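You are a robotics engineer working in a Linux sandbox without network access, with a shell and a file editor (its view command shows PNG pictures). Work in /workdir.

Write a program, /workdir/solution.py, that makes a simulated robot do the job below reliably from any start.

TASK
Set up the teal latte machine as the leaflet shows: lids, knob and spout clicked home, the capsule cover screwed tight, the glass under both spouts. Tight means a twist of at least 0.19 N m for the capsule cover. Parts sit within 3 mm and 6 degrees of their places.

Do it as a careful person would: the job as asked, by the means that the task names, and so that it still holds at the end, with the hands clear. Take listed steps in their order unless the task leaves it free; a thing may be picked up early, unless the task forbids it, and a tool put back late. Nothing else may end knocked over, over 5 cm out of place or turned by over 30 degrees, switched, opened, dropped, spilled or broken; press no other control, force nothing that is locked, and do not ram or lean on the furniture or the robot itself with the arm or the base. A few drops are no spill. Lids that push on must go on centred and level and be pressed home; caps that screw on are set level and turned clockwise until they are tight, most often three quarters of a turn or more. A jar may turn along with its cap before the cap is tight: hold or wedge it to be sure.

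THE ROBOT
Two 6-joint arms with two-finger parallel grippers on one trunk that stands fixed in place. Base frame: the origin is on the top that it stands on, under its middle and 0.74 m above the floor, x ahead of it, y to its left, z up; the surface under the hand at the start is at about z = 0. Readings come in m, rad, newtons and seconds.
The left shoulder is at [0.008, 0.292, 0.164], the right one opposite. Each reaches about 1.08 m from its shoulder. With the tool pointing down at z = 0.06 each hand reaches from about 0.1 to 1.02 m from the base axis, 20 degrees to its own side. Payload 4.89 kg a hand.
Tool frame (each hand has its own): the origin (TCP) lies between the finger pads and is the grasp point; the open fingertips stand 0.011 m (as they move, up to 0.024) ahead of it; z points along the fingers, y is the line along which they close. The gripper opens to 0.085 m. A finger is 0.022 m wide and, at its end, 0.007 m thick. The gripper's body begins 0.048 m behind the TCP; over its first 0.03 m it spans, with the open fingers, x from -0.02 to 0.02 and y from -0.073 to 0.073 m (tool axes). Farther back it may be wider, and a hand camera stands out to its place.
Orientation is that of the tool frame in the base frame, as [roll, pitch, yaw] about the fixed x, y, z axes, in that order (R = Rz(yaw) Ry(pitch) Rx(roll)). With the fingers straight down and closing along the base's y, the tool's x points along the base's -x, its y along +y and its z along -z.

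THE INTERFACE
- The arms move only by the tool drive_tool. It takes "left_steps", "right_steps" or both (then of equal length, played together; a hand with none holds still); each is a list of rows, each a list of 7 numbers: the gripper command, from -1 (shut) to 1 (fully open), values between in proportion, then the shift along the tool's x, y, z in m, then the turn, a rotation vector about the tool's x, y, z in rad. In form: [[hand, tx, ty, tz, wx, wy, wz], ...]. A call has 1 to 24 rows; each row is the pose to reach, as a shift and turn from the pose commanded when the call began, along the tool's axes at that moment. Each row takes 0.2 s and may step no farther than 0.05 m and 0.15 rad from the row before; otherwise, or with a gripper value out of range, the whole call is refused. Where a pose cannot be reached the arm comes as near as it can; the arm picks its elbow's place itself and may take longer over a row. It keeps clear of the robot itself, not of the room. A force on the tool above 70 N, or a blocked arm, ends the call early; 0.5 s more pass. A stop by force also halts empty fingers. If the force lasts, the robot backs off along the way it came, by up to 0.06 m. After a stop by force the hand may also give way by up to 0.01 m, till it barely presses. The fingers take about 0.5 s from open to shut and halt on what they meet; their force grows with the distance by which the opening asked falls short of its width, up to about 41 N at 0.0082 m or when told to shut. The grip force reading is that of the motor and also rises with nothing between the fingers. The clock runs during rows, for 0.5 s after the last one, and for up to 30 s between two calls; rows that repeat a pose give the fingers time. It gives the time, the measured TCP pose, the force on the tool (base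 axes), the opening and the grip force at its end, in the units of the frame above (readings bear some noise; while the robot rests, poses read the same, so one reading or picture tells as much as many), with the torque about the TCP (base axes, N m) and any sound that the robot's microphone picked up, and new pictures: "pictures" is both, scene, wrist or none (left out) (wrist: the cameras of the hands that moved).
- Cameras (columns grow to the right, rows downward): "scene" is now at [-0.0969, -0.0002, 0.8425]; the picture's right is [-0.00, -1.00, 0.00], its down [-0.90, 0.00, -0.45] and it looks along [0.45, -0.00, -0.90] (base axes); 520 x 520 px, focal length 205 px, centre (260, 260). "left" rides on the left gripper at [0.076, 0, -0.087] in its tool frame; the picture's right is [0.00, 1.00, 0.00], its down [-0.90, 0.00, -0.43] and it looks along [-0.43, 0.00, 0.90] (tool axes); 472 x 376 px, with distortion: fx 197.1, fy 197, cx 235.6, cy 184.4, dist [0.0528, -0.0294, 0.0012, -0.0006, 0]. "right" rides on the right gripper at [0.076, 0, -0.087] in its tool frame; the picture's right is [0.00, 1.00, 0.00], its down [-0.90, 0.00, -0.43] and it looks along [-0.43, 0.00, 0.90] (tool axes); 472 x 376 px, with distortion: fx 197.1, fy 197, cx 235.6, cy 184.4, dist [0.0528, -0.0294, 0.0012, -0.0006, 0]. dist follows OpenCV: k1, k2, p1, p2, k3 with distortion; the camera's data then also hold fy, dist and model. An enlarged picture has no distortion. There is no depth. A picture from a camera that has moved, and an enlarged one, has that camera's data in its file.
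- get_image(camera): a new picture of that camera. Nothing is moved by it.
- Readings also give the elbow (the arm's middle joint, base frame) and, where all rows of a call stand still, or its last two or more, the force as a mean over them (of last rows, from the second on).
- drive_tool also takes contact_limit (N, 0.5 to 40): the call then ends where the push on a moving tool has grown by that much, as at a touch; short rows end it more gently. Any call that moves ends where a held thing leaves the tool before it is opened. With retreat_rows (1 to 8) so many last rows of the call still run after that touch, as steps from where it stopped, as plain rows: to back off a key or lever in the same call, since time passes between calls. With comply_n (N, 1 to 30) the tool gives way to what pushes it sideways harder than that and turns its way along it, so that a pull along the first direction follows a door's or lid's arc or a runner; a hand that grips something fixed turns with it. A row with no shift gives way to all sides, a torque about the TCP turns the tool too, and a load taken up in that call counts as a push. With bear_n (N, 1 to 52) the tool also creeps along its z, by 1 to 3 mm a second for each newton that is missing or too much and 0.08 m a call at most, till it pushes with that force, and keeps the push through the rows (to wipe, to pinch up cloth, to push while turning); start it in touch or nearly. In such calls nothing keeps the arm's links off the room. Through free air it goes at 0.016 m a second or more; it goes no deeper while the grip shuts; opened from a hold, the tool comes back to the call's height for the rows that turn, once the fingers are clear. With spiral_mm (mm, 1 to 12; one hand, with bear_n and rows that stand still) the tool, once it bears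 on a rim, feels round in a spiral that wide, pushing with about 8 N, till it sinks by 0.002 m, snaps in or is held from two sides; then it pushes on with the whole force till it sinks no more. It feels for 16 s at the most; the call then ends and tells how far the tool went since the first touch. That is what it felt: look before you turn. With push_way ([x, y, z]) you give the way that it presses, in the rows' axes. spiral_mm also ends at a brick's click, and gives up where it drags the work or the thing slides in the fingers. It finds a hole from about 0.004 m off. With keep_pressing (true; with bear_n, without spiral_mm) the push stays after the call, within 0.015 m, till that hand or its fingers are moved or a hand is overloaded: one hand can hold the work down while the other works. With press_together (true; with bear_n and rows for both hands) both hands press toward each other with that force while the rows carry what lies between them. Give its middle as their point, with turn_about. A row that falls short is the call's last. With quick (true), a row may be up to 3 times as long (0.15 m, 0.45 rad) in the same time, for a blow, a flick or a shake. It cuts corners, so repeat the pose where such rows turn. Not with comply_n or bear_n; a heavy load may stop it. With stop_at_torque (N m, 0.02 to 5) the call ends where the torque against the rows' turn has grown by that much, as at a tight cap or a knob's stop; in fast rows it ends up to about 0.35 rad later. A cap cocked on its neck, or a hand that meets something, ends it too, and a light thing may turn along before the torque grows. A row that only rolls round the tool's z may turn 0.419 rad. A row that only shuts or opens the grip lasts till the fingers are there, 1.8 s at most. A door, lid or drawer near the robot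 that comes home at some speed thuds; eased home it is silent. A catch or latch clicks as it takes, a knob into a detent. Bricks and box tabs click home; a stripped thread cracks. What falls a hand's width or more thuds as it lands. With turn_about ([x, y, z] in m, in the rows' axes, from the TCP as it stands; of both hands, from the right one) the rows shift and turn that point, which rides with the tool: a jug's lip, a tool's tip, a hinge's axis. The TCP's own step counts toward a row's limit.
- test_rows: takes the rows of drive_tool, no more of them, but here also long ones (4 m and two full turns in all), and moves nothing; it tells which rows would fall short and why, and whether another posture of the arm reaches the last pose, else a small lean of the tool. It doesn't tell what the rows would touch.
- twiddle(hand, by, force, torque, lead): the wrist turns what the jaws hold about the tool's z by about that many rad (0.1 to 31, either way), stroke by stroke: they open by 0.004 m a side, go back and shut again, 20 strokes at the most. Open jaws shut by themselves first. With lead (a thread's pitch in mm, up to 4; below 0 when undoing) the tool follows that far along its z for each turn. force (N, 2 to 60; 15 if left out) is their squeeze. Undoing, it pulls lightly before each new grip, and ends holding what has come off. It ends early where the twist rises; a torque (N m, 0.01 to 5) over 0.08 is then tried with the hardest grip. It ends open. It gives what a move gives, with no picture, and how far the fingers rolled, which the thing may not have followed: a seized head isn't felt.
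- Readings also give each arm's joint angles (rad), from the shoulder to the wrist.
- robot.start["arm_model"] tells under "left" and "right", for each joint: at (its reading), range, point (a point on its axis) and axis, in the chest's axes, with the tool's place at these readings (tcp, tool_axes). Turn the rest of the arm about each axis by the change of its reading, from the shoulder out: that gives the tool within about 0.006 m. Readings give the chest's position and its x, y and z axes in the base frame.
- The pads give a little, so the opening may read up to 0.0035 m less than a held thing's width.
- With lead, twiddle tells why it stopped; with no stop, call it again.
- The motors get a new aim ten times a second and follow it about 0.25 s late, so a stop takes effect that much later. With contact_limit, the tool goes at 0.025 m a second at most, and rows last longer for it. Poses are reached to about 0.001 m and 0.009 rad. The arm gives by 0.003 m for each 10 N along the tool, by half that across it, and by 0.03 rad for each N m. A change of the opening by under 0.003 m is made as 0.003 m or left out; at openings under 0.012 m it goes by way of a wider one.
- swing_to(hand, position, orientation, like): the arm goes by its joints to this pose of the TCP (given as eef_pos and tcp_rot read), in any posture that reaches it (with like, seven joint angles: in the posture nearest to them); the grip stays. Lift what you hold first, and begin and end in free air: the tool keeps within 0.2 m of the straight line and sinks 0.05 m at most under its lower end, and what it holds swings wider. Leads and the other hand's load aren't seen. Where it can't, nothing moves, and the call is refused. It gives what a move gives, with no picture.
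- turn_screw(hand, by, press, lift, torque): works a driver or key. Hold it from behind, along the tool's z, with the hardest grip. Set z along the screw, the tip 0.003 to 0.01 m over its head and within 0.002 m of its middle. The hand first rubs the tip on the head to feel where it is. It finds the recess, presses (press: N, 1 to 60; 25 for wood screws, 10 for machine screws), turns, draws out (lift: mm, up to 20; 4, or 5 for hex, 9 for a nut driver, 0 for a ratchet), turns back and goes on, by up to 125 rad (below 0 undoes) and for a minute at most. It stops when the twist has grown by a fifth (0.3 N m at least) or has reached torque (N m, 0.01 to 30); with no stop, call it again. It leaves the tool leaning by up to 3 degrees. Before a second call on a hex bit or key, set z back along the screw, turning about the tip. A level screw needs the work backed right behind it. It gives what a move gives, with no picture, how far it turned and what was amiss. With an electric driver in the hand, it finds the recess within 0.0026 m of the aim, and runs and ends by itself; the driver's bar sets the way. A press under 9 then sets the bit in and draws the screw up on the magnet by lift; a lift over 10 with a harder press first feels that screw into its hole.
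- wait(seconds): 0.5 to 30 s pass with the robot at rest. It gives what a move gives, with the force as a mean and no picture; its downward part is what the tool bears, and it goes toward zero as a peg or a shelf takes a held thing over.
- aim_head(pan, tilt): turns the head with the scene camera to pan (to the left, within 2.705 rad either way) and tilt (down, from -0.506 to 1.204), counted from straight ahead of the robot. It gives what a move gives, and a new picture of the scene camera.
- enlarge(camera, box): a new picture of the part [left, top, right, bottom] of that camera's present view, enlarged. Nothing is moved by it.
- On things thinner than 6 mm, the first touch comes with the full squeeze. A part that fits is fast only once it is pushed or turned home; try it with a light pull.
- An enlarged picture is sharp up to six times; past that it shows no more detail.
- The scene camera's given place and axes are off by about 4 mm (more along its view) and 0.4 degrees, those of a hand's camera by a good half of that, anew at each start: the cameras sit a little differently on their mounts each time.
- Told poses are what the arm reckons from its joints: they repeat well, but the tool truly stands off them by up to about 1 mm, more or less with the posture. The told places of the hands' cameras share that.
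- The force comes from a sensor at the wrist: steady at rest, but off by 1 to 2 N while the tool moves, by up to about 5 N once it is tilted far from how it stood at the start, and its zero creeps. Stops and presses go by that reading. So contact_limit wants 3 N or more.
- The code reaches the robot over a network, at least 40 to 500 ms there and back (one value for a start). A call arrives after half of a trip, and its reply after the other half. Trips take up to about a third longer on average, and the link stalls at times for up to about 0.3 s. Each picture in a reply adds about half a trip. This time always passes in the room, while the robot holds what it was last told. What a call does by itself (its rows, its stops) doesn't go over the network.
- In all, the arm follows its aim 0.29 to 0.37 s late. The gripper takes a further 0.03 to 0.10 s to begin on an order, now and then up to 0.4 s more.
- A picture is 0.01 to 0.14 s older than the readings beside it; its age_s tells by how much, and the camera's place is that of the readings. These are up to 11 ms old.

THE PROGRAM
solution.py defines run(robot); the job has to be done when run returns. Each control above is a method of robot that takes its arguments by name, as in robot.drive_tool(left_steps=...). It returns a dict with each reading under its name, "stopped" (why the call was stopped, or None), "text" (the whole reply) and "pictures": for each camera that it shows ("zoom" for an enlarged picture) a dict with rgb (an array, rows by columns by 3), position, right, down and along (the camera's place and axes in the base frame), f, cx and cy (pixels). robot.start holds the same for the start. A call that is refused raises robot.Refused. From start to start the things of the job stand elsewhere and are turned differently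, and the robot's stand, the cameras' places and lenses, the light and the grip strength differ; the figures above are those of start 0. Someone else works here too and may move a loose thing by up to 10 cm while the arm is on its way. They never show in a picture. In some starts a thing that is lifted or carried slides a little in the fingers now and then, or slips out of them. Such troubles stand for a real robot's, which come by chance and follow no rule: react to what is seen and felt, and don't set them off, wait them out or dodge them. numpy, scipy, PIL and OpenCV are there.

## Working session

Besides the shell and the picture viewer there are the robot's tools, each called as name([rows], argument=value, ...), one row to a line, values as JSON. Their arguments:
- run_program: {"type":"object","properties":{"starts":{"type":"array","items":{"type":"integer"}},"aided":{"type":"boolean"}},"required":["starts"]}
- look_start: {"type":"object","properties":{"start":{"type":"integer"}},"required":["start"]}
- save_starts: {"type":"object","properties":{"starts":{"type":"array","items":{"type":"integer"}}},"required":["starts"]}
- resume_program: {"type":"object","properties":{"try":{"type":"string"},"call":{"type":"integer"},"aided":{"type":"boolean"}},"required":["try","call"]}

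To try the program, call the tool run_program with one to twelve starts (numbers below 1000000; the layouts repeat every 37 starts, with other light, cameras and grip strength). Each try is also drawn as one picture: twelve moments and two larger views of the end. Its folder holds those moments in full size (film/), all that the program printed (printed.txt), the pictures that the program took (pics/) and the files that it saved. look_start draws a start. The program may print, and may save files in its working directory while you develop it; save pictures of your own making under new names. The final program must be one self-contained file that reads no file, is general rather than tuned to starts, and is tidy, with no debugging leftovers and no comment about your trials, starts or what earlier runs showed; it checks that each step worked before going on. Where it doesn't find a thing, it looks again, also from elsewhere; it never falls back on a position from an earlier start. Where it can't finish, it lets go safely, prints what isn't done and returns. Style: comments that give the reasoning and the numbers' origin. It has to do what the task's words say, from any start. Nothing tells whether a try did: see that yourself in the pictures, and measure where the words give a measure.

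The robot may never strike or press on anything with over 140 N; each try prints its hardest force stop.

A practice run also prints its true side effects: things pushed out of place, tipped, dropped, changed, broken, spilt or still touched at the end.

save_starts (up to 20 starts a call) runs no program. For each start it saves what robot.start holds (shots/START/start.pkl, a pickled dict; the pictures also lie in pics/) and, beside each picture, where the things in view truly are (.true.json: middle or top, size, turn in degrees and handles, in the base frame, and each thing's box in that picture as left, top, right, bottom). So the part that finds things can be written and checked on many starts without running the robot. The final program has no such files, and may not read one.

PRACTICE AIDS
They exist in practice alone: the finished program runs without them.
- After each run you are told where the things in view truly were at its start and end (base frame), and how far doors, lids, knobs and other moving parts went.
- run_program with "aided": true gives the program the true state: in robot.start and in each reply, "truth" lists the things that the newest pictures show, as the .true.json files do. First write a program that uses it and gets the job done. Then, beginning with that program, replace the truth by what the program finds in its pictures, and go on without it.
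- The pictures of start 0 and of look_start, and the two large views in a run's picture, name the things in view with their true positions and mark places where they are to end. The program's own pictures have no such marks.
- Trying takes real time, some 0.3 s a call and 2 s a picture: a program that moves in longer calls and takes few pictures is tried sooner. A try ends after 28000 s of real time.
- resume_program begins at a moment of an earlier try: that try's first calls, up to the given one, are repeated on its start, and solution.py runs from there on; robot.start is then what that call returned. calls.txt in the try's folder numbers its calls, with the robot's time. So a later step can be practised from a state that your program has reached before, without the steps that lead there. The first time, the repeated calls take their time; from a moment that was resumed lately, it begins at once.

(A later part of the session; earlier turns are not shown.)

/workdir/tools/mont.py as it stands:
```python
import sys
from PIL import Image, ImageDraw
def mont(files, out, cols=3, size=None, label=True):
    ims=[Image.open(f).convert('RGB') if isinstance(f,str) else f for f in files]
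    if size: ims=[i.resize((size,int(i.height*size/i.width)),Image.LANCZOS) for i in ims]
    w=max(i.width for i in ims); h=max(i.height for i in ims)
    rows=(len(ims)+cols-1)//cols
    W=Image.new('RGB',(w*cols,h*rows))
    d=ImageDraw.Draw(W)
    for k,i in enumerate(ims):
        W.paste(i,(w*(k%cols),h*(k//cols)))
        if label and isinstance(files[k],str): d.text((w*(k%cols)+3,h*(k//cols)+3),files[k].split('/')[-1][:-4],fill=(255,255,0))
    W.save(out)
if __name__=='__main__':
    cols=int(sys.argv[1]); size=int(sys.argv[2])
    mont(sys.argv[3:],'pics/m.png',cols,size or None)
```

run_program(starts=[74,75,76,77,78,79,80,81,82,83,84,85], aided=true)

```text
start 74: the program ran to its end; ended at 1627 s after 797 calls; force stops 1, the hardest at 73 N; side effects: none; picture: runs/014_start74/film.png
truly, at the start (base frame, m): teal latte machine middle [0.373, -0.061, 0.092], turned -94.0 degrees; small drip tray middle [0.122, -0.079, 0.012], turned -168.0 degrees; drip grid middle [0.526, 0.214, 0.007], turned 114.0 degrees; tall water tank middle [0.259, 0.342, 0.07], turned -142.0 degrees; short milk container middle [0.468, -0.384, 0.048], turned 72.0 degrees; suction tube middle [0.273, -0.353, 0.069], turned -79.0 degrees; latte glass middle [0.171, 0.129, 0.038], turned -28.0 degrees; water tank lid middle [0.461, 0.332, 0.013], turned -142.0 degrees; capsule cover middle [0.222, 0.026, 0.023], turned -92.0 degrees; frothing lid middle [0.366, -0.378, 0.015], turned 92.0 degrees; milk spout middle [0.259, -0.282, 0.038], turned -79.0 degrees; leaflet middle [0.624, -0.07, 0.233], turned -90.0 degrees; letter d middle [0.443, -0.546, 0.038], turned -90.0 degrees; letter e middle [0.443, -0.592, 0.038], turned -90.0 degrees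; letter h middle [0.387, -0.546, 0.038], turned -90.0 degrees; letter f middle [0.443, -0.638, 0.038], turned -90.0 degrees
truly, at the end (base frame, m): teal latte machine middle [0.374, -0.061, 0.092], turned -94.0 degrees; small drip tray middle [0.328, -0.06, 0.02], turned 86.0 degrees; drip grid middle [0.329, -0.061, 0.033], turned -94.0 degrees; tall water tank middle [0.401, 0.028, 0.082], turned -94.0 degrees; short milk container middle [0.322, -0.152, 0.06], turned 86.0 degrees; suction tube middle [0.326, -0.166, 0.083], turned 28.0 degrees; latte glass middle [0.327, -0.06, 0.078], turned 88.0 degrees; water tank lid middle [0.401, 0.028, 0.159], turned 86.0 degrees; capsule cover middle [0.398, -0.066, 0.198], turned 76.0 degrees; frothing lid middle [0.322, -0.152, 0.116], turned -94.0 degrees; froth knob middle [0.325, -0.166, 0.142], turned -145.0 degrees; milk spout middle [0.311, -0.101, 0.134], turned -89.0 degrees; leaflet middle [0.624, -0.07, 0.233], turned -90.0 degrees; drying block middle [0.264, -0.308, 0.018], turned -79.0 degrees; letter d middle [0.443, -0.546, 0.038], turned -90.0 degrees; letter h middle [0.387, -0.546, 0.038], turned -90.0 degrees
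#302 Trouble: the drip tray does not go into its seat.
#453 Trouble: the capsule has slipped out of the fingers.
#611 Trouble: the suction tube does not show where it was.
#617 Trouble: the left hand was stopped in row 19 (left hand): the force on the tool passed its limit at 73 N (the readings are from after the stop) (hand on the other arm).
#622 Trouble: the left hand was stopped in row 9 (left hand): the force on the tool changed by as much as was asked.
#685 Trouble: the milk spout does not sit in the fingers as it was taken.
#690 Trouble: the milk spout does not sit in the fingers as it was taken.
#695 Trouble: the milk spout does not sit in the fingers as it was taken.
#774 Trouble: the right hand was stopped in row 6 (right hand): the force on the tool changed by as much as was asked.
#796 The latte machine is set up.
off: ['milk spout 1.3 mm 5 deg']
calls 797 time 1626 cpu 115

start 75: the program ran to its end; ended at 782 s after 446 calls; force stops 0; side effects: none; picture: runs/014_start75/film.png
truly, at the start (base frame, m): teal latte machine middle [0.397, -0.015, 0.092], turned -91.0 degrees; small drip tray middle [0.4, 0.21, 0.012], turned 13.0 degrees; drip grid middle [0.138, 0.123, 0.007], turned -12.0 degrees; tall water tank middle [0.337, 0.421, 0.07], turned 115.0 degrees; purple coffee capsule middle [0.449, -0.221, 0.013], turned -43.0 degrees; short milk container middle [0.242, -0.334, 0.048], turned -25.0 degrees; suction tube middle [0.342, -0.299, 0.069], turned -86.0 degrees; latte glass middle [0.223, 0.138, 0.038], turned 163.0 degrees; water tank lid middle [0.509, 0.303, 0.013], turned -126.0 degrees; capsule cover middle [0.265, 0.239, 0.023], turned 126.0 degrees; frothing lid middle [0.221, -0.078, 0.015], turned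 -42.0 degrees; froth knob middle [0.344, -0.417, 0.011], turned -25.0 degrees; milk spout middle [0.337, -0.227, 0.038], turned -86.0 degrees; leaflet middle [0.624, -0.02, 0.233], turned -90.0 degrees; drying block middle [0.339, -0.252, 0.018], turned -86.0 degrees
truly, at the end (base frame, m): teal latte machine middle [0.397, -0.015, 0.092], turned -91.0 degrees; small drip tray middle [0.351, -0.017, 0.02], turned -91.0 degrees; drip grid middle [0.351, -0.017, 0.033], turned -91.0 degrees; tall water tank middle [0.418, 0.075, 0.082], turned -91.0 degrees; short milk container middle [0.351, -0.109, 0.06], turned -91.0 degrees; latte glass middle [0.349, -0.017, 0.078], turned -64.0 degrees; water tank lid middle [0.418, 0.075, 0.159], turned 89.0 degrees; capsule cover middle [0.422, -0.019, 0.198], turned -54.0 degrees; frothing lid middle [0.351, -0.109, 0.116], turned -91.0 degrees; froth knob middle [0.355, -0.123, 0.142], turned 35.0 degrees; milk spout middle [0.339, -0.059, 0.134], turned -91.0 degrees; leaflet middle [0.624, -0.02, 0.233], turned -90.0 degrees; drying block middle [0.339, -0.252, 0.018], turned -86.0 degrees; letter d middle [0.443, -0.496, 0.038], turned -90.0 degrees; letter h middle [0.387, -0.496, 0.038], turned -90.0 degrees; letter e middle [0.443, -0.542, 0.038], turned -90.0 degrees
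#445 The latte machine is set up.
off: []
calls 446 time 781 cpu 67

start 76: the program ran to its end; ended at 903 s after 444 calls; force stops 0; side effects: none; picture: runs/014_start76/film.png
truly, at the start (base frame, m): teal latte machine middle [0.357, 0.035, 0.092], turned -91.0 degrees; small drip tray middle [0.186, 0.398, 0.012], turned -25.0 degrees; drip grid middle [0.174, 0.046, 0.007], turned -155.0 degrees; tall water tank middle [0.413, 0.285, 0.07], turned 167.0 degrees; purple coffee capsule middle [0.182, -0.101, 0.013], turned 102.0 degrees; short milk container middle [0.379, -0.23, 0.048], turned 174.0 degrees; suction tube middle [0.296, -0.272, 0.069], turned -84.0 degrees; latte glass middle [0.074, 0.236, 0.038], turned 91.0 degrees; water tank lid middle [0.36, 0.414, 0.013], turned 68.0 degrees; capsule cover middle [0.193, 0.187, 0.023], turned 152.0 degrees; frothing lid middle [0.143, -0.241, 0.015], turned 161.0 degrees; froth knob middle [0.39, -0.349, 0.011], turned -83.0 degrees; milk spout middle [0.288, -0.2, 0.038], turned -84.0 degrees; leaflet middle [0.579, 0.031, 0.233], turned -90.0 degrees; letter d middle [0.393, -0.446, 0.038], turned -90.0 degrees; letter e middle [0.393, -0.492, 0.038], turned -90.0 degrees
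truly, at the end (base frame, m): teal latte machine middle [0.357, 0.034, 0.092], turned -91.0 degrees; small drip tray middle [0.311, 0.032, 0.02], turned -91.0 degrees; drip grid middle [0.311, 0.033, 0.033], turned 89.0 degrees; tall water tank middle [0.378, 0.124, 0.082], turned 89.0 degrees; short milk container middle [0.31, -0.059, 0.06], turned 89.0 degrees; suction tube middle [0.314, -0.072, 0.083], turned -44.0 degrees; latte glass middle [0.311, 0.033, 0.078], turned -45.0 degrees; water tank lid middle [0.378, 0.124, 0.159], turned -91.0 degrees; capsule cover middle [0.382, 0.031, 0.198], turned -25.0 degrees; frothing lid middle [0.31, -0.059, 0.116], turned -91.0 degrees; froth knob middle [0.314, -0.073, 0.142], turned 21.0 degrees; milk spout middle [0.299, -0.009, 0.134], turned -92.0 degrees; leaflet middle [0.579, 0.031, 0.233], turned -90.0 degrees; letter d middle [0.393, -0.446, 0.038], turned -90.0 degrees; letter h middle [0.337, -0.446, 0.038], turned -90.0 degrees; drying block middle [0.291, -0.226, 0.018], turned -84.0 degrees
#443 The latte machine is set up.
off: []
calls 444 time 902 cpu 69

start 77: the program ran to its end; ended at 846 s after 416 calls; force stops 0; side effects: none; picture: runs/014_start77/film.png
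truly, at the start (base frame, m): teal latte machine middle [0.373, 0.084, 0.092], turned -93.0 degrees; small drip tray middle [0.455, 0.301, 0.012], turned -48.0 degrees; drip grid middle [0.202, 0.177, 0.007], turned -137.0 degrees; tall water tank middle [0.545, 0.469, 0.07], turned 26.0 degrees; purple coffee capsule middle [0.085, 0.22, 0.013], turned 44.0 degrees; short milk container middle [0.518, -0.206, 0.048], turned -8.0 degrees; suction tube middle [0.259, -0.204, 0.069], turned -120.0 degrees; latte glass middle [0.378, 0.516, 0.038], turned -31.0 degrees; water tank lid middle [0.365, 0.408, 0.013], turned -94.0 degrees; capsule cover middle [0.313, 0.308, 0.023], turned 151.0 degrees; frothing lid middle [0.386, -0.233, 0.015], turned 95.0 degrees; froth knob middle [0.402, -0.15, 0.011], turned -21.0 degrees; milk spout middle [0.295, -0.141, 0.038], turned -120.0 degrees; leaflet middle [0.624, 0.08, 0.233], turned -90.0 degrees; drying block middle [0.282, -0.163, 0.018], turned -120.0 degrees; letter d middle [0.443, -0.396, 0.038], turned -90.0 degrees
truly, at the end (base frame, m): teal latte machine middle [0.373, 0.084, 0.092], turned -93.0 degrees; small drip tray middle [0.328, 0.084, 0.02], turned -93.0 degrees; drip grid middle [0.328, 0.084, 0.033], turned -93.0 degrees; tall water tank middle [0.398, 0.174, 0.082], turned -93.0 degrees; short milk container middle [0.323, -0.009, 0.06], turned 87.0 degrees; suction tube middle [0.326, -0.023, 0.083], turned -83.0 degrees; latte glass middle [0.327, 0.084, 0.078], turned 149.0 degrees; water tank lid middle [0.398, 0.174, 0.159], turned 87.0 degrees; capsule cover middle [0.398, 0.079, 0.198], turned -44.0 degrees; frothing lid middle [0.323, -0.009, 0.116], turned -93.0 degrees; froth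 knob middle [0.326, -0.023, 0.142], turned 7.0 degrees; milk spout middle [0.313, 0.042, 0.134], turned -92.0 degrees; leaflet middle [0.624, 0.08, 0.233], turned -90.0 degrees; letter d middle [0.443, -0.396, 0.038], turned -90.0 degrees; letter h middle [0.387, -0.396, 0.038], turned -90.0 degrees; letter e middle [0.443, -0.442, 0.038], turned -90.0 degrees
#401 Trouble: the left hand was stopped in row 7 (left hand): the force on the tool changed by as much as was asked.
#415 The latte machine is set up.
off: []
calls 416 time 846 cpu 70

start 78: the program ran to its end; ended at 965 s after 511 calls; force stops 0; side effects: none; picture: runs/014_start78/film.png
truly, at the start (base frame, m): teal latte machine middle [0.345, 0.083, 0.092], turned -90.0 degrees; small drip tray middle [0.381, 0.349, 0.012], turned -28.0 degrees; drip grid middle [0.053, 0.105, 0.007], turned -126.0 degrees; tall water tank middle [0.543, 0.41, 0.07], turned 28.0 degrees; purple coffee capsule middle [0.199, 0.117, 0.013], turned 127.0 degrees; short milk container middle [0.475, -0.208, 0.048], turned -56.0 degrees; suction tube middle [0.227, -0.209, 0.069], turned -98.0 degrees; latte glass middle [0.3, 0.54, 0.038], turned -78.0 degrees; water tank lid middle [0.073, 0.29, 0.013], turned 126.0 degrees; capsule cover middle [0.192, 0.01, 0.023], turned -81.0 degrees; frothing lid middle [0.332, -0.194, 0.015], turned 44.0 degrees; froth knob middle [0.205, -0.054, 0.011], turned 100.0 degrees; milk spout middle [0.237, -0.137, 0.038], turned -98.0 degrees; leaflet middle [0.568, 0.074, 0.233], turned -91.0 degrees; letter d middle [0.393, -0.396, 0.038], turned -90.0 degrees; letter h middle [0.337, -0.396, 0.038], turned -90.0 degrees
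truly, at the end (base frame, m): teal latte machine middle [0.345, 0.083, 0.092], turned -90.0 degrees; small drip tray middle [0.299, 0.08, 0.02], turned 90.0 degrees; drip grid middle [0.298, 0.081, 0.033], turned 90.0 degrees; tall water tank middle [0.365, 0.173, 0.082], turned -90.0 degrees; purple coffee capsule middle [0.371, 0.081, 0.188], turned 157.0 degrees; short milk container middle [0.301, -0.012, 0.06], turned -90.0 degrees; suction tube middle [0.305, -0.025, 0.083], turned -75.0 degrees; latte glass middle [0.298, 0.081, 0.078], turned 117.0 degrees; water tank lid middle [0.365, 0.173, 0.159], turned 90.0 degrees; capsule cover middle [0.37, 0.08, 0.198], turned 78.0 degrees; frothing lid middle [0.301, -0.012, 0.116], turned -90.0 degrees; froth knob middle [0.305, -0.026, 0.142], turned 84.0 degrees; milk spout middle [0.288, 0.039, 0.134], turned -90.0 degrees; leaflet middle [0.568, 0.074, 0.233], turned -91.0 degrees; letter d middle [0.393, -0.396, 0.038], turned -90.0 degrees; letter h middle [0.337, -0.396, 0.038], turned -90.0 degrees
#510 The latte machine is set up.
off: []
calls 511 time 965 cpu 94

start 79: the program ran to its end; ended at 816 s after 420 calls; force stops 0; side effects: none; picture: runs/014_start79/film.png
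truly, at the start (base frame, m): teal latte machine middle [0.407, 0.072, 0.092], turned -87.0 degrees; small drip tray middle [0.209, 0.085, 0.012], turned 105.0 degrees; drip grid middle [0.217, -0.019, 0.007], turned -70.0 degrees; tall water tank middle [0.49, 0.337, 0.07], turned 102.0 degrees; purple coffee capsule middle [0.263, -0.261, 0.013], turned -55.0 degrees; short milk container middle [0.435, -0.127, 0.048], turned 0.0 degrees; suction tube middle [0.381, -0.293, 0.069], turned -71.0 degrees; latte glass middle [0.136, 0.315, 0.038], turned -4.0 degrees; water tank lid middle [0.315, 0.303, 0.013], turned -174.0 degrees; capsule cover middle [0.149, 0.175, 0.023], turned 159.0 degrees; frothing lid middle [0.157, -0.109, 0.015], turned -13.0 degrees; froth knob middle [0.282, -0.139, 0.011], turned -66.0 degrees; milk spout middle [0.358, -0.224, 0.038], turned -71.0 degrees; leaflet middle [0.624, 0.03, 0.233], turned -90.0 degrees; letter d middle [0.443, -0.446, 0.038], turned -90.0 degrees; letter e middle [0.443, -0.492, 0.038], turned -90.0 degrees
truly, at the end (base frame, m): teal latte machine middle [0.407, 0.072, 0.092], turned -87.0 degrees; small drip tray middle [0.362, 0.067, 0.02], turned -87.0 degrees; drip grid middle [0.362, 0.068, 0.033], turned -87.0 degrees; tall water tank middle [0.423, 0.163, 0.082], turned 93.0 degrees; purple coffee capsule middle [0.432, 0.071, 0.188], turned -51.0 degrees; short milk container middle [0.368, -0.025, 0.06], turned 93.0 degrees; suction tube middle [0.373, -0.038, 0.083], turned -28.0 degrees; latte glass middle [0.362, 0.068, 0.078], turned -139.0 degrees; water tank lid middle [0.423, 0.163, 0.159], turned 93.0 degrees; capsule cover middle [0.433, 0.071, 0.198], turned -51.0 degrees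; frothing lid middle [0.368, -0.025, 0.116], turned -86.0 degrees; froth knob middle [0.373, -0.039, 0.142], turned -32.0 degrees; milk spout middle [0.352, 0.025, 0.134], turned -87.0 degrees; leaflet middle [0.624, 0.03, 0.233], turned -90.0 degrees; drying block middle [0.366, -0.249, 0.018], turned -71.0 degrees; letter d middle [0.443, -0.446, 0.038], turned -90.0 degrees
#419 The latte machine is set up.
off: []
calls 420 time 815 cpu 66

start 80: the program ran to its end; ended at 856 s after 450 calls; force stops 0; side effects: none; picture: runs/014_start80/film.png
truly, at the start (base frame, m): teal latte machine middle [0.395, 0.083, 0.092], turned -90.0 degrees; small drip tray middle [0.231, 0.304, 0.012], turned 171.0 degrees; drip grid middle [0.216, 0.191, 0.007], turned -106.0 degrees; tall water tank middle [0.4, 0.317, 0.07], turned 168.0 degrees; purple coffee capsule middle [0.206, -0.183, 0.013], turned 61.0 degrees; short milk container middle [0.438, -0.155, 0.048], turned 18.0 degrees; suction tube middle [0.308, -0.223, 0.069], turned -81.0 degrees; latte glass middle [0.239, 0.1, 0.038], turned 100.0 degrees; water tank lid middle [0.476, 0.439, 0.013], turned 4.0 degrees; capsule cover middle [0.154, 0.083, 0.023], turned 56.0 degrees; frothing lid middle [0.156, -0.03, 0.015], turned 43.0 degrees; froth knob middle [0.376, -0.26, 0.011], turned 161.0 degrees; milk spout middle [0.297, -0.151, 0.038], turned -81.0 degrees; leaflet middle [0.624, 0.08, 0.233], turned -90.0 degrees; drying block middle [0.301, -0.177, 0.018], turned -81.0 degrees; letter d middle [0.443, -0.396, 0.038], turned -90.0 degrees
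truly, at the end (base frame, m): teal latte machine middle [0.395, 0.083, 0.092], turned -90.0 degrees; small drip tray middle [0.35, 0.08, 0.02], turned 90.0 degrees; drip grid middle [0.35, 0.081, 0.033], turned -90.0 degrees; tall water tank middle [0.415, 0.174, 0.082], turned 90.0 degrees; short milk container middle [0.35, -0.011, 0.06], turned 90.0 degrees; suction tube middle [0.354, -0.025, 0.083], turned -43.0 degrees; latte glass middle [0.348, 0.081, 0.078], turned 40.0 degrees; water tank lid middle [0.415, 0.174, 0.159], turned -90.0 degrees; capsule cover middle [0.42, 0.08, 0.198], turned -159.0 degrees; frothing lid middle [0.35, -0.011, 0.116], turned -90.0 degrees; froth knob middle [0.354, -0.025, 0.142], turned -139.0 degrees; milk spout middle [0.338, 0.039, 0.134], turned -90.0 degrees; leaflet middle [0.624, 0.08, 0.233], turned -90.0 degrees; letter d middle [0.443, -0.396, 0.038], turned -90.0 degrees; letter h middle [0.387, -0.396, 0.038], turned -90.0 degrees; letter e middle [0.443, -0.442, 0.038], turned -90.0 degrees
#188 Trouble: the tank lid has slipped out of the fingers.
#449 The latte machine is set up.
off: []
calls 450 time 855 cpu 78

start 81: the program ran to its end; ended at 975 s after 497 calls; force stops 0; side effects: none; picture: runs/014_start81/film.png
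truly, at the start (base frame, m): teal latte machine middle [0.385, 0.027, 0.092], turned -90.0 degrees; small drip tray middle [0.171, 0.298, 0.012], turned 87.0 degrees; drip grid middle [0.119, -0.094, 0.007], turned 123.0 degrees; tall water tank middle [0.512, 0.283, 0.07], turned -120.0 degrees; purple coffee capsule middle [0.438, -0.175, 0.013], turned 145.0 degrees; short milk container middle [0.307, -0.35, 0.048], turned 97.0 degrees; suction tube middle [0.271, -0.246, 0.069], turned -89.0 degrees; latte glass middle [0.371, 0.255, 0.038], turned 26.0 degrees; water tank lid middle [0.177, 0.109, 0.013], turned 177.0 degrees; capsule cover middle [0.21, 0.005, 0.023], turned -43.0 degrees; frothing lid middle [0.469, -0.316, 0.015], turned 134.0 degrees; froth knob middle [0.174, -0.201, 0.011], turned 72.0 degrees; milk spout middle [0.27, -0.173, 0.038], turned -89.0 degrees; leaflet middle [0.623, -0.024, 0.233], turned -88.0 degrees; letter d middle [0.443, -0.496, 0.038], turned -90.0 degrees
truly, at the end (base frame, m): teal latte machine middle [0.357, -0.015, 0.092], turned -88.0 degrees; small drip tray middle [0.312, -0.019, 0.02], turned -88.0 degrees; drip grid middle [0.31, -0.018, 0.036], turned -88.0 degrees; tall water tank middle [0.375, 0.077, 0.082], turned 92.0 degrees; short milk container middle [0.317, -0.112, 0.06], turned 92.0 degrees; suction tube middle [0.445, -0.258, 0.006], turned -107.0 degrees; latte glass middle [0.371, 0.255, 0.038], turned 26.0 degrees; water tank lid middle [0.375, 0.077, 0.159], turned -88.0 degrees; capsule cover middle [0.382, -0.017, 0.198], turned 130.0 degrees; frothing lid middle [0.317, -0.112, 0.116], turned -88.0 degrees; froth knob middle [0.174, -0.201, 0.011], turned 72.0 degrees; milk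 spout middle [0.282, -0.214, 0.038], turned -94.0 degrees; leaflet middle [0.623, -0.024, 0.233], turned -88.0 degrees; letter d middle [0.443, -0.496, 0.038], turned -90.0 degrees; drying block middle [0.28, -0.24, 0.018], turned -94.0 degrees; letter h middle [0.387, -0.496, 0.038], turned -90.0 degrees
#47 TRUTH MOVED teal latte machine [0.385, 0.027, 0.092] -> [0.338, 0.016, 0.092] tilt 0
#58 TRUTH MOVED teal latte machine [0.338, 0.016, 0.092] -> [0.337, 0.008, 0.092] tilt 0
#59 TRUTH MOVED teal latte machine [0.337, 0.008, 0.092] -> [0.358, -0.015, 0.092] tilt 0
#59 TRUTH MOVED suction tube [0.271, -0.247, 0.069] -> [0.278, -0.288, 0.069] tilt 4
#59 TRUTH MOVED drying block [0.271, -0.2, 0.018] -> [0.28, -0.238, 0.018] tilt 0
#61 Trouble: the machine does not show where it was.
#81 Trouble: no room to push the drip tray in.
#380 Trouble: the frothing lid has slipped out of the fingers.
#437 Trouble: the suction tube does not sit in the fingers as it was taken.
#443 Trouble: the suction tube does not sit in the fingers as it was taken.
#447 Trouble: the suction tube does not sit in the fingers as it was taken.
#451 Trouble: the suction tube does not sit in the fingers as it was taken.
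#455 Trouble: the suction tube does not sit in the fingers as it was taken.
#459 Trouble: the suction tube does not sit in the fingers as it was taken.
#463 Trouble: the suction tube does not sit in the fingers as it was taken.
#467 Trouble: the suction tube does not sit in the fingers as it was taken.
#471 Trouble: the suction tube does not sit in the fingers as it was taken.
#475 Trouble: the suction tube does not sit in the fingers as it was taken.
#479 Trouble: the suction tube does not sit in the fingers as it was taken.
#483 Trouble: the suction tube does not sit in the fingers as it was taken.
#487 Trouble: the suction tube does not sit in the fingers as it was taken.
#491 Trouble: the suction tube does not sit in the fingers as it was taken.
#491 Giving up: the suction tube could not be fitted.
#495 TRUTH MOVED suction tube [0.38, -0.241, 0.063] -> [0.445, -0.258, 0.006] tilt 88
#496 Not fitted: suction tube, froth knob, milk spout, glass.
off: 5
calls 497 time 974 cpu 94

start 82: the program ran to its end; ended at 3364 s after 2183 calls; force stops 0; side effects: none; picture: runs/014_start82/film.png
truly, at the start (base frame, m): teal latte machine middle [0.306, -0.015, 0.092], turned -88.0 degrees; small drip tray middle [0.204, 0.197, 0.012], turned -115.0 degrees; drip grid middle [0.402, 0.263, 0.007], turned -13.0 degrees; tall water tank middle [0.308, 0.213, 0.07], turned -75.0 degrees; purple coffee capsule middle [0.171, 0.033, 0.013], turned 124.0 degrees; short milk container middle [0.064, -0.163, 0.048], turned -138.0 degrees; suction tube middle [0.213, -0.319, 0.069], turned -84.0 degrees; latte glass middle [0.164, 0.296, 0.038], turned 147.0 degrees; water tank lid middle [0.388, 0.396, 0.013], turned -138.0 degrees; capsule cover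 middle [0.065, 0.089, 0.023], turned -151.0 degrees; frothing lid middle [0.32, -0.34, 0.015], turned -113.0 degrees; froth knob middle [0.429, -0.283, 0.011], turned 117.0 degrees; milk spout middle [0.206, -0.247, 0.038], turned -84.0 degrees; leaflet middle [0.519, -0.027, 0.233], turned -89.0 degrees
truly, at the end (base frame, m): teal latte machine middle [0.306, -0.016, 0.092], turned -88.0 degrees; small drip tray middle [0.259, -0.02, 0.02], turned -89.0 degrees; drip grid middle [0.258, -0.02, 0.033], turned 91.0 degrees; tall water tank middle [0.323, 0.076, 0.082], turned -88.0 degrees; short milk container middle [0.265, -0.113, 0.06], turned 92.0 degrees; suction tube middle [0.27, -0.127, 0.083], turned -18.0 degrees; latte glass middle [0.164, 0.296, 0.038], turned 147.0 degrees; water tank lid middle [0.323, 0.076, 0.159], turned 92.0 degrees; capsule cover middle [0.331, -0.018, 0.198], turned -31.0 degrees; frothing lid middle [0.265, -0.113, 0.116], turned -88.0 degrees; froth knob middle [0.319, -0.261, 0.011], turned -106.0 degrees; milk spout middle [0.206, -0.247, 0.038], turned -84.0 degrees; leaflet middle [0.519, -0.027, 0.233], turned -89.0 degrees; letter d middle [0.343, -0.496, 0.038], turned -90.0 degrees; letter h middle [0.287, -0.496, 0.038], turned -90.0 degrees; drying block middle [0.209, -0.273, 0.018], turned -84.0 degrees
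#404 Trouble: the froth knob has slipped out of the fingers.
#655 Trouble: the froth knob does not go into its seat.
#895 Trouble: the froth knob does not go into its seat.
#1148 Trouble: the froth knob does not go into its seat.
#1373 Trouble: the froth knob does not go into its seat.
#1639 Trouble: the froth knob does not go into its seat.
#1870 Trouble: the froth knob does not go into its seat.
#1896 Trouble: the suction tube does not show where it was.
#1903 Trouble: the suction tube does not show where it was.
#2174 Trouble: the froth knob does not go into its seat.
#2174 Giving up: the froth knob could not be fitted.
#2182 Not fitted: froth knob, milk spout, glass.
off: 4
calls 2183 time 3364 cpu 217

start 83: the program ran to its end; ended at 861 s after 507 calls; force stops 0; side effects: none; picture: runs/014_start83/film.png
truly, at the start (base frame, m): teal latte machine middle [0.421, -0.066, 0.092], turned -90.0 degrees; small drip tray middle [0.142, 0.161, 0.012], turned -168.0 degrees; drip grid middle [0.252, -0.001, 0.007], turned -113.0 degrees; tall water tank middle [0.398, 0.177, 0.07], turned -93.0 degrees; purple coffee capsule middle [0.259, -0.126, 0.013], turned 157.0 degrees; short milk container middle [0.49, -0.362, 0.048], turned -57.0 degrees; suction tube middle [0.24, -0.307, 0.069], turned -106.0 degrees; latte glass middle [0.308, 0.164, 0.038], turned -48.0 degrees; water tank lid middle [0.533, 0.257, 0.013], turned 139.0 degrees; capsule cover middle [0.12, -0.108, 0.023], turned 82.0 degrees; frothing lid middle [0.355, -0.293, 0.015], turned 88.0 degrees; froth knob middle [0.141, -0.011, 0.011], turned -64.0 degrees; milk spout middle [0.26, -0.237, 0.038], turned -106.0 degrees; leaflet middle [0.624, -0.07, 0.233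], turned -90.0 degrees; letter d middle [0.443, -0.546, 0.038], turned -90.0 degrees; letter h middle [0.387, -0.546, 0.038], turned -90.0 degrees
truly, at the end (base frame, m): teal latte machine middle [0.42, -0.065, 0.092], turned -90.0 degrees; small drip tray middle [0.375, -0.068, 0.02], turned 91.0 degrees; drip grid middle [0.375, -0.068, 0.033], turned -89.0 degrees; tall water tank middle [0.44, 0.025, 0.082], turned -90.0 degrees; short milk container middle [0.376, -0.16, 0.06], turned -90.0 degrees; suction tube middle [0.38, -0.173, 0.083], turned -109.0 degrees; latte glass middle [0.375, -0.067, 0.078], turned 73.0 degrees; water tank lid middle [0.44, 0.025, 0.159], turned 90.0 degrees; capsule cover middle [0.445, -0.068, 0.198], turned -24.0 degrees; frothing lid middle [0.376, -0.16, 0.116], turned -90.0 degrees; froth knob middle [0.38, -0.174, 0.142], turned 162.0 degrees; milk spout middle [0.363, -0.109, 0.134], turned -89.0 degrees; leaflet middle [0.624, -0.07, 0.233], turned -90.0 degrees; drying block middle [0.253, -0.262, 0.018], turned -106.0 degrees; letter d middle [0.443, -0.546, 0.038], turned -90.0 degrees; letter h middle [0.387, -0.546, 0.038], turned -90.0 degrees
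#506 The latte machine is set up.
off: []
calls 507 time 860 cpu 73

start 84: the program ran to its end; ended at 862 s after 497 calls; force stops 0; side effects: none; picture: runs/014_start84/film.png
truly, at the start (base frame, m): teal latte machine middle [0.351, -0.01, 0.092], turned -91.0 degrees; small drip tray middle [0.37, 0.405, 0.012], turned -63.0 degrees; drip grid middle [0.172, 0.292, 0.007], turned -68.0 degrees; tall water tank middle [0.41, 0.256, 0.07], turned -180.0 degrees; purple coffee capsule middle [0.188, 0.162, 0.013], turned -131.0 degrees; short milk container middle [0.125, -0.08, 0.048], turned 163.0 degrees; suction tube middle [0.204, -0.31, 0.069], turned -121.0 degrees; latte glass middle [0.152, 0.076, 0.038], turned 179.0 degrees; water tank lid middle [0.519, 0.377, 0.013], turned -40.0 degrees; capsule cover middle [0.296, 0.288, 0.023], turned -116.0 degrees; frothing lid middle [0.387, -0.345, 0.015], turned -177.0 degrees; froth knob middle [0.198, -0.17, 0.011], turned -64.0 degrees; milk spout middle [0.241, -0.248, 0.038], turned -121.0 degrees; leaflet middle [0.574, -0.02, 0.233], turned -90.0 degrees; letter d middle [0.393, -0.496, 0.038], turned -90.0 degrees; drying block middle [0.227, -0.27, 0.018], turned -121.0 degrees
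truly, at the end (base frame, m): teal latte machine middle [0.351, -0.011, 0.092], turned -91.0 degrees; small drip tray middle [0.305, -0.013, 0.02], turned -91.0 degrees; drip grid middle [0.305, -0.013, 0.033], turned 89.0 degrees; tall water tank middle [0.373, 0.08, 0.082], turned 89.0 degrees; short milk container middle [0.305, -0.104, 0.06], turned 89.0 degrees; suction tube middle [0.309, -0.118, 0.083], turned -57.0 degrees; latte glass middle [0.302, -0.013, 0.078], turned -76.0 degrees; water tank lid middle [0.373, 0.08, 0.159], turned -91.0 degrees; capsule cover middle [0.376, -0.014, 0.198], turned 51.0 degrees; frothing lid middle [0.305, -0.104, 0.116], turned -91.0 degrees; froth knob middle [0.309, -0.118, 0.142], turned -79.0 degrees; milk spout middle [0.293, -0.054, 0.134], turned -90.0 degrees; leaflet middle [0.574, -0.02, 0.233], turned -90.0 degrees; letter d middle [0.393, -0.496, 0.038], turned -90.0 degrees; letter h middle [0.337, -0.496, 0.038], turned -90.0 degrees; drying block middle [0.227, -0.27, 0.018], turned -121.0 degrees
#496 The latte machine is set up.
off: ['glass 3.0 mm -0 deg']
calls 497 time 862 cpu 76

start 85: the program ran to its end; ended at 847 s after 467 calls; force stops 0; side effects: none; picture: runs/014_start85/film.png
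truly, at the start (base frame, m): teal latte machine middle [0.406, 0.102, 0.092], turned -87.0 degrees; small drip tray middle [0.428, 0.465, 0.012], turned 33.0 degrees; tall water tank middle [0.346, 0.341, 0.07], turned 44.0 degrees; purple coffee capsule middle [0.218, 0.012, 0.013], turned -8.0 degrees; short milk container middle [0.443, -0.108, 0.048], turned -90.0 degrees; suction tube middle [0.328, -0.203, 0.069], turned -81.0 degrees; latte glass middle [0.526, 0.413, 0.038], turned -59.0 degrees; capsule cover middle [0.263, 0.125, 0.023], turned -19.0 degrees; frothing lid middle [0.45, -0.252, 0.015], turned -29.0 degrees; froth knob middle [0.165, -0.026, 0.011], turned 173.0 degrees; milk spout middle [0.317, -0.132, 0.038], turned -81.0 degrees; letter d middle [0.443, -0.396, 0.038], turned -90.0 degrees; letter e middle [0.443, -0.442, 0.038], turned -90.0 degrees; leaflet middle [0.624, 0.08, 0.233], turned -90.0 degrees; letter h middle [0.387, -0.396, 0.038], turned -90.0 degrees; letter f middle [0.443, -0.488, 0.038], turned -90.0 degrees
truly, at the end (base frame, m): teal latte machine middle [0.406, 0.102, 0.092], turned -87.0 degrees; small drip tray middle [0.36, 0.096, 0.02], turned 93.0 degrees; drip grid middle [0.36, 0.097, 0.033], turned 94.0 degrees; tall water tank middle [0.42, 0.193, 0.082], turned -87.0 degrees; short milk container middle [0.366, 0.004, 0.06], turned -87.0 degrees; suction tube middle [0.371, -0.009, 0.083], turned -43.0 degrees; latte glass middle [0.36, 0.097, 0.078], turned -26.0 degrees; water tank lid middle [0.42, 0.193, 0.159], turned 93.0 degrees; capsule cover middle [0.431, 0.101, 0.198], turned 146.0 degrees; frothing lid middle [0.366, 0.004, 0.116], turned -87.0 degrees; froth knob middle [0.371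, -0.009, 0.142], turned 71.0 degrees; milk spout middle [0.35, 0.054, 0.134], turned -86.0 degrees; leaflet middle [0.624, 0.08, 0.233], turned -90.0 degrees; letter d middle [0.443, -0.396, 0.038], turned -90.0 degrees; letter h middle [0.387, -0.396, 0.038], turned -90.0 degrees; letter e middle [0.443, -0.442, 0.038], turned -90.0 degrees
#466 The latte machine is set up.
off: []
calls 467 time 847 cpu 76
```

```bash
cd /workdir; cp -r src /tmp/src_run014; sed -n '/== take drip tray/,/== take water tank/p' runs/014_start81/trace.txt | grep -v "review.* [0-4]\.[0-9] *$" | cut -c1-240; grep -n -B6 -A3 "TRUTH MOVED teal" runs/014_start81/trace.txt | head -24 | cut -c1-200
```

```text
#45 t=116 == take drip tray [right cost 4.7 tilt 12 w 56]
>>> TRUTH MOVED teal latte machine [0.385, 0.027, 0.092] -> [0.338, 0.016, 0.092] tilt 0
    #50 measure drip tray met 0.77 moved [ 0.88  0.21 -0.04] [-0.01 -0.   -0.59] vs truth [0.78 0.59 0.71] -0.2
    #53 measure drip tray met 0.79 moved [ 0.05 -0.06  0.02] [-0.04 -0.   -0.03] vs truth [0.83 0.53 0.73] -0.2
    #57 measure_load drip tray met 0.73 moved [ 0.15 -0.01 -0.2 ] [-0.05 -0.03  0.04] vs truth [0.31 0.61 0.97] -0.7
#57 t=147 == put drip tray [right cost 4.7 tilt 12 w 56]
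>>> TRUTH MOVED teal latte machine [0.338, 0.016, 0.092] -> [0.337, 0.008, 0.092] tilt 0
>>> TRUTH MOVED teal latte machine [0.337, 0.008, 0.092] -> [0.358, -0.015, 0.092] tilt 0
>>> TRUTH MOVED suction tube [0.271, -0.247, 0.069] -> [0.278, -0.288, 0.069] tilt 4
>>> TRUTH MOVED drying block [0.271, -0.2, 0.018] -> [0.28, -0.238, 0.018] tilt 0
    #60 measure_load drip tray met 0.73 moved [0.41 0.42 0.4 ] [1.06 0.01 0.37] vs truth [-0.13 -0.17  0.8 ] -0.6
#61 t=157 == lose machine 
    #61 measure_seat machine met 0.04 moved [-0.06 -0.16  0.  ] [-0.   -0.    0.06] vs truth [27.72 42.33 -0.09] -2.1
>>> Trouble: the machine does not show where it was.
#61 t=157 == back_off
    #67 identify machine -> 0.60 machine [358.44 -15.21  -0.25] lean 0 vs truth [ 0.44 -0.21 -0.25] 0.5
#67 t=163 == go_and_see left machine  
    #70 identify machine -> 0.63 machine [357.44 -15.15   0.62] lean 0 vs truth [-0.56 -0.15  0.62] 0.6
#70 t=178 == put drip tray [right cost 4.7 tilt 12 w 56]
    #72 measure_load drip tray met 0.64 moved [-0.06 -0.18  0.01] [ 0.08  0.07 -0.15] vs truth [-0.93 -0.19  1.94] -1.3
    #73 measure_seat machine met 0.53 moved [-0.28  0.34  0.  ] [-0.   -0.   -0.03] vs truth [-0.84  0.19  0.63] 0.5
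    #73 measure_seat machine socket met 0.56 moved [ 0.09 -0.03  0.  ] [-0. -0.  0.] vs truth [-0.74  0.16  0.63] 0.5
    #79 t=203 drive_tool right p=[253.3 -22.5  37.3] F=[-0.5  0.4  0.8] M=[-0.07 -0.1  -0.02] w=56.4 ff=33.6 stopped in row 21 (right hand): TOUCH
    drip tray: load - goal [ 0.51 -0.11  0.2 ] F=[-0.5  0.4  0.8]
#81 t=208 == finish right drip tray 
#81 t=208 == slide_tray right
>>> Trouble: no room to push the drip tray in.
#81 t=208 == back_off
    #90 review right drying block met 0.18 moved 3.4 DOUBT
#90 t=212 == lose drying block 
#94 t=226 == tiles
    #100 search 3 things, 7 views, 3.4 s
        0.71 drying block [ 279.98 -238.52    0.  ] lean 0 vs truth [-0.02 -0.52  0.  ] 0.1
        0.71 drying block [ 279.93 -238.48    0.  ] lean 0 vs truth [-0.07 -0.48  0.  ] 0.1
        0.71 drying block [ 279.93 -238.48    0.  ] lean 0 vs truth [-0.07 -0.48  0.  ] 0.1
        0.71 drying block [ 279.93 -238.48    0.  ] lean 0 vs truth [-0.07 -0.48  0.  ] 0.1
        0.50 drying block [ 277.02 -283.31    0.  ] lean 0 vs truth [ -2.98 -45.31   0.  ] -179.6
        0.37 drying block [ 284.01 -156.29    0.  ] lean 0 vs truth [ 4.01 81.71  0.  ] -178.6
        0.37 drying block [ 278.38 -264.93    0.  ] lean 0 vs truth [ -1.62 -26.93   0.  ] -0.4
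        0.36 drying block [ 279.67 -237.9     0.  ] lean 0 vs truth [-0.33  0.1   0.  ] -174.6
        0.32 drying block [ 279.75 -230.82    0.  ] lean 0 vs truth [-0.25  7.18  0.  ] -174.3
        0.31 drying block [ 296.21 -239.56    0.  ] lean 0 vs truth [16.21 -1.56  0.  ] -0.0
        0.31 drying block [ 275.08 -236.18    0.  ] lean 0 vs truth [-4.92  1.82  0.  ] -179.8
    #101 identify drying block -> 0.72 drying block [ 280.67 -237.78    0.01] lean 0 vs truth [0.67 0.22 0.01] 0.1
#101 t=226 == go_and_see right suction tube  
    #103 identify suction tube -> 0.67 suction tube [ 278.69 -293.51    6.  ] lean 0 vs truth [ 0.69 -5.51 -0.  ] -0.0
#103 t=238 == go_and_see right milk spout  
    #105 identify milk spout -> 0.64 milk spout [ 280.73 -237.22   23.99] lean 2 vs truth [ 0.46 -0.53 -0.29] -0.6
#105 t=242 == detour drip tray
#105 t=242 == take capsule cover [left cost 2.1 tilt 0 w 55 BENCH]
    #109 measure capsule cover met 0.74 moved [-1.62  1.43 -0.07] [ 0.02 -0.    0.41] vs truth [-0.3   0.09 -0.96] 0.3
    #112 measure capsule cover met 0.79 moved [-0.04 -0.05  0.54] [-0.01  0.01 -0.76] vs truth [-0.35  0.04 -0.42] -0.4
    #117 measure_load capsule cover met 0.78 moved [-0.27 -0.15 -0.26] [-0.01  0.01  0.09] vs truth [-0.68  0.52  0.13] -0.3
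#117 t=273 == set_down left 
    #119 t=284 drive_tool left p=[360.5 380.4  31.6] F=[ 0.3 -0.9  1.5] M=[ 0.18  0.02 -0.01] w=54.2 ff=31.0 stopped in row 17 (left hand): TOUCH
#132 t=288 == finish left drip tray 
#132 t=288 == slide_tray left
    #137 t=312 drive_tool left p=[259.5 -22.1  41.1] F=[-2.3 -0.9 -0.4] M=[ 0.09 -0.19  0.08] w=0.0 ff=30.4 stopped in row 19 (left hand): TOUCH
    #141 check drip tray met 0.71 moved [-0.31  1.03  0.42] [ 0.09  0.02 -0.08] vs truth [-0.67  0.91  1.16] 0.5
#147 t=318 == take drip grid [right cost 3.2 tilt 26 w 56]
    #152 measure drip grid met 0.92 moved [-0.76 -0.41  0.66] [0.05 0.01 0.07] vs truth [-0.66 -0.42 -0.68] 0.0
    #155 measure drip grid met 0.87 moved [0.3  0.6  0.39] [ 0.04  0.01 -0.03] vs truth [-0.36  0.17 -0.3 ] -0.0
    #162 measure_load drip grid met 0.85 moved [ 0.16 -0.18  0.04] [ 0.06  0.07 -0.05] vs truth [-0.07  0.24 -0.46] 0.1
#162 t=355 == put drip grid [right cost 3.2 tilt 26 w 56]
    #165 measure_load drip grid met 0.57 moved [ 3.91  0.1  -2.82] [-1.32  0.09 -0.08] vs truth [5.5  0.65 4.39] -0.1
    #166 measure_seat drip tray met 0.65 moved [-0.59  0.25 -0.05] [ 0.01  0.01 -0.22] vs truth [-0.96  0.13  0.69] 0.3
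    #166 measure_seat drip tray socket met 0.80 moved [-0.05 -0.09  0.  ] [-0.    0.   -0.01] vs truth [-1.01  0.04  0.69] 0.3
    #172 t=381 drive_tool right p=[277.8 -21.3  61.4] F=[-0.3  0.9  1. ] M=[-0.07 -0.02 -0.07] w=56.1 ff=34.9 stopped in row 6 (right hand): TOUCH
    #173 measure_load drip grid met 0.84 moved [ 18.08   0.76 -13.14] [-0.01  0.03 -0.02] vs truth [20.01  0.78 -8.03] -0.5
    #180 t=395 drive_tool right p=[278.7 -20.6  61.3] F=[-0.5  0.8  1. ] M=[-0.07 -0.04 -0.07] w=56.1 ff=35.2 stopped in row 7 (right hand): TOUCH
    #181 measure_load drip grid met 0.66 moved [ 0.17 -0.01  0.22] [-0.53  0.04 -0.02] vs truth [ 1.99 -0.35  6.13] -0.6
    #188 t=409 drive_tool right p=[278.3 -21.3  61.7] F=[0.3 0.4 0.9] M=[-0.09  0.03 -0.08] w=56.1 ff=34.7 stopped in row 7 (right hand): TOUCH
    #189 measure_load drip grid met 0.73 moved [ 19.11   0.76 -10.05] [-0.29  0.01 -0.01] vs truth [20.97  0.58 -4.2 ] -0.4
    #193 t=417 drive_tool right p=[276.6 -20.1  61.6] F=[-0.4  0.6  1.2] M=[-0.05 -0.01 -0.07] w=56.1 ff=35.2 stopped in row 6 (right hand): TOUCH
    #194 measure_load drip grid met 0.75 moved [ 9.93  0.36 -5.93] [-1.07 -0.01  0.01] vs truth [11.4   0.03 -0.43] -0.7
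    #201 t=431 drive_tool right p=[277.1 -19.7  61.5] F=[0.1 0.9 1.3] M=[-0.12  0.04 -0.09] w=56.1 ff=34.7 stopped in row 7 (right hand): TOUCH
    #202 measure_load drip grid met 0.75 moved [12.62  0.41 -6.59] [-0.55 -0.04  0.02] vs truth [15.01  0.28 -1.9 ] 0.1
    drip grid: load - goal [10.27  1.05  0.24] F=[0.1 0.9 1.3]
#204 t=437 == finish right drip grid 
    #205 check drip grid met 0.59 moved [-1.23  0.72 -0.23] [ 1.21  0.7  -0.15] vs truth [ 0.8  -0.16  0.46] 0.2
#210 t=437 == take water tank [left cost 1.3 tilt 0 w 54]
51-#39 t=100 == go_and_see right milk spout  
52-    #41 identify milk spout -> 0.65 milk spout [ 270.62 -198.92   22.16] lean 3 vs truth [ 0.18 -1.17 -2.12] -0.7
53-#41 t=104 == go_and_see left drip tray  
54-    #44 identify drip tray -> 0.71 drip tray [170.9  298.38   0.76] lean 0 vs truth [-0.1   0.38  0.76] 0.4
55-    #45 identify milk container -> 0.67 milk container [ 307.7  -349.43   -0.47] lean 0 vs truth [ 0.7   0.57 -0.47] 0.1
56-#45 t=116 == take drip tray [right cost 4.7 tilt 12 w 56]
57:>>> TRUTH MOVED teal latte machine [0.385, 0.027, 0.092] -> [0.338, 0.016, 0.092] tilt 0
58-    #50 measure drip tray met 0.77 moved [ 0.88  0.21 -0.04] [-0.01 -0.   -0.59] vs truth [0.78 0.59 0.71] -0.2
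59-    #53 measure drip tray met 0.79 moved [ 0.05 -0.06  0.02] [-0.04 -0.   -0.03] vs truth [0.83 0.53 0.73] -0.2
60-    #57 measure_load drip tray met 0.73 moved [ 0.15 -0.01 -0.2 ] [-0.05 -0.03  0.04] vs truth [0.31 0.61 0.97] -0.7
61-#57 t=147 == put drip tray [right cost 4.7 tilt 12 w 56]
62:>>> TRUTH MOVED teal latte machine [0.338, 0.016, 0.092] -> [0.337, 0.008, 0.092] tilt 0
63:>>> TRUTH MOVED teal latte machine [0.337, 0.008, 0.092] -> [0.358, -0.015, 0.092] tilt 0
64->>> TRUTH MOVED suction tube [0.271, -0.247, 0.069] -> [0.278, -0.288, 0.069] tilt 4
65->>> TRUTH MOVED drying block [0.271, -0.2, 0.018] -> [0.28, -0.238, 0.018] tilt 0
66-    #60 measure_load drip tray met 0.73 moved [0.41 0.42 0.4 ] [1.06 0.01 0.37] vs truth [-0.13 -0.17  0.8 ] -0.6
```

View /workdir/runs/014_start81/film.png

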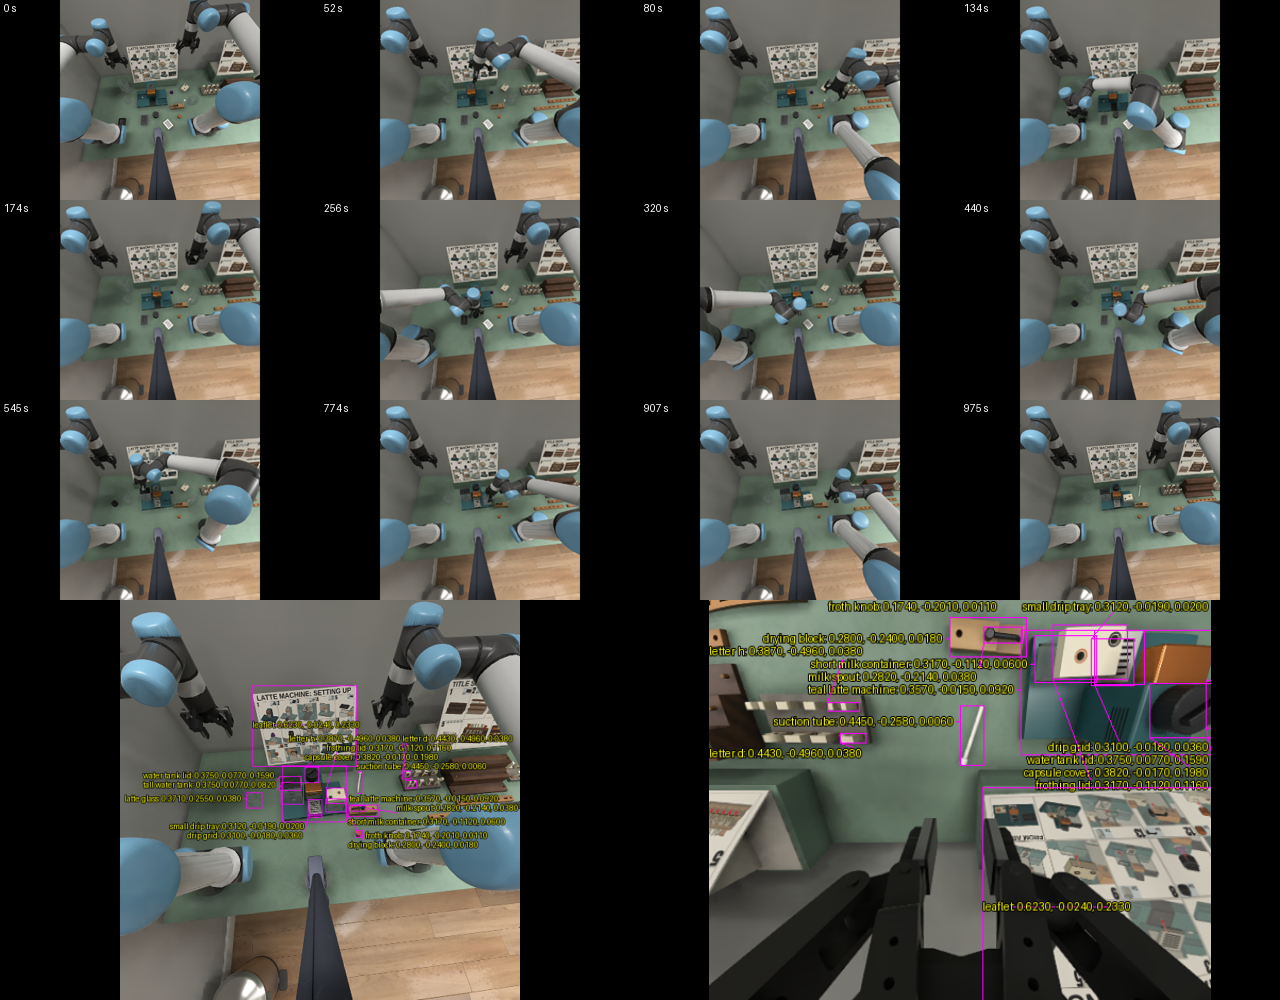

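```bash
cd /workdir; d=runs/014_start81; python3 tools/mont.py 3 470 $d/fits/0162* $d/fits/0165* $d/fits/0173* $d/fits/0181* $d/fits/0202* $d/fits/0205*; sed -n '55,62p' $d/calls.txt | cut -c1-300; sed -n '/== take suction/,$p' $d/trace.txt | grep -v "review.* [0-4]\.[0-9] *$" | head -22 | cut -c1-220
```

```text
55 144.8 s drive_tool
56 147.2 s drive_tool
57 147.6 s enlarge
58 154.5 s drive_tool
59 157.0 s drive_tool
60 157.4 s enlarge
61 158.6 s enlarge
62 163.1 s drive_tool
#423 t=882 == take suction tube [right cost 1.4 tilt 0 w 16]
    #427 measure suction tube met 0.56 moved [ 0.21  0.24 -0.  ] [ 0.04 -0.23 -0.03] vs truth [ 0.9  -5.27 -0.  ] 0.0
    #430 measure suction tube met 0.56 moved [-0.09 -0.02  0.04] [ 0.06  0.02 -0.04] vs truth [ 0.81 -5.29  0.03] -0.0
    #437 measure_load suction tube met 0.38 moved [0.05 0.17 0.07] [-0.01  0.01  0.  ] vs truth [ 1.45 -5.    0.92] -0.0
>>> Trouble: the suction tube does not sit in the fingers as it was taken.
#437 t=911 == back_off
#441 t=916 == put suction tube [right cost 1.4 tilt 0 w 16]
    #443 measure_load suction tube met 0.37 moved [-0.26  0.37  0.16] [-0.01  0.07  0.  ] vs truth [ 2.69 -1.21  0.1 ] 0.0
>>> Trouble: the suction tube does not sit in the fingers as it was taken.
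#443 t=921 == back_off
#446 t=921 == put suction tube [right cost 1.4 tilt 0 w 16]
    #447 measure_load suction tube met 0.37 moved [-0.17  0.28  0.16] [-0.02  0.02  0.  ] vs truth [ 2.78 -0.3   0.1 ] -0.0
>>> Trouble: the suction tube does not sit in the fingers as it was taken.
#447 t=921 == back_off
#450 t=921 == put suction tube [right cost 1.4 tilt 0 w 16]
    #451 measure_load suction tube met 0.38 moved [-0.23  0.34  0.16] [-0.02  0.05  0.  ] vs truth [ 2.71 -0.24  0.1 ] -0.0
>>> Trouble: the suction tube does not sit in the fingers as it was taken.
#451 t=921 == back_off
#454 t=921 == put suction tube [right cost 1.4 tilt 0 w 16]
    #455 measure_load suction tube met 0.37 moved [-0.29  0.39  0.15] [-0.02  0.08  0.  ] vs truth [ 2.66 -0.2   0.09] -0.0
>>> Trouble: the suction tube does not sit in the fingers as it was taken.
#455 t=921 == back_off
```

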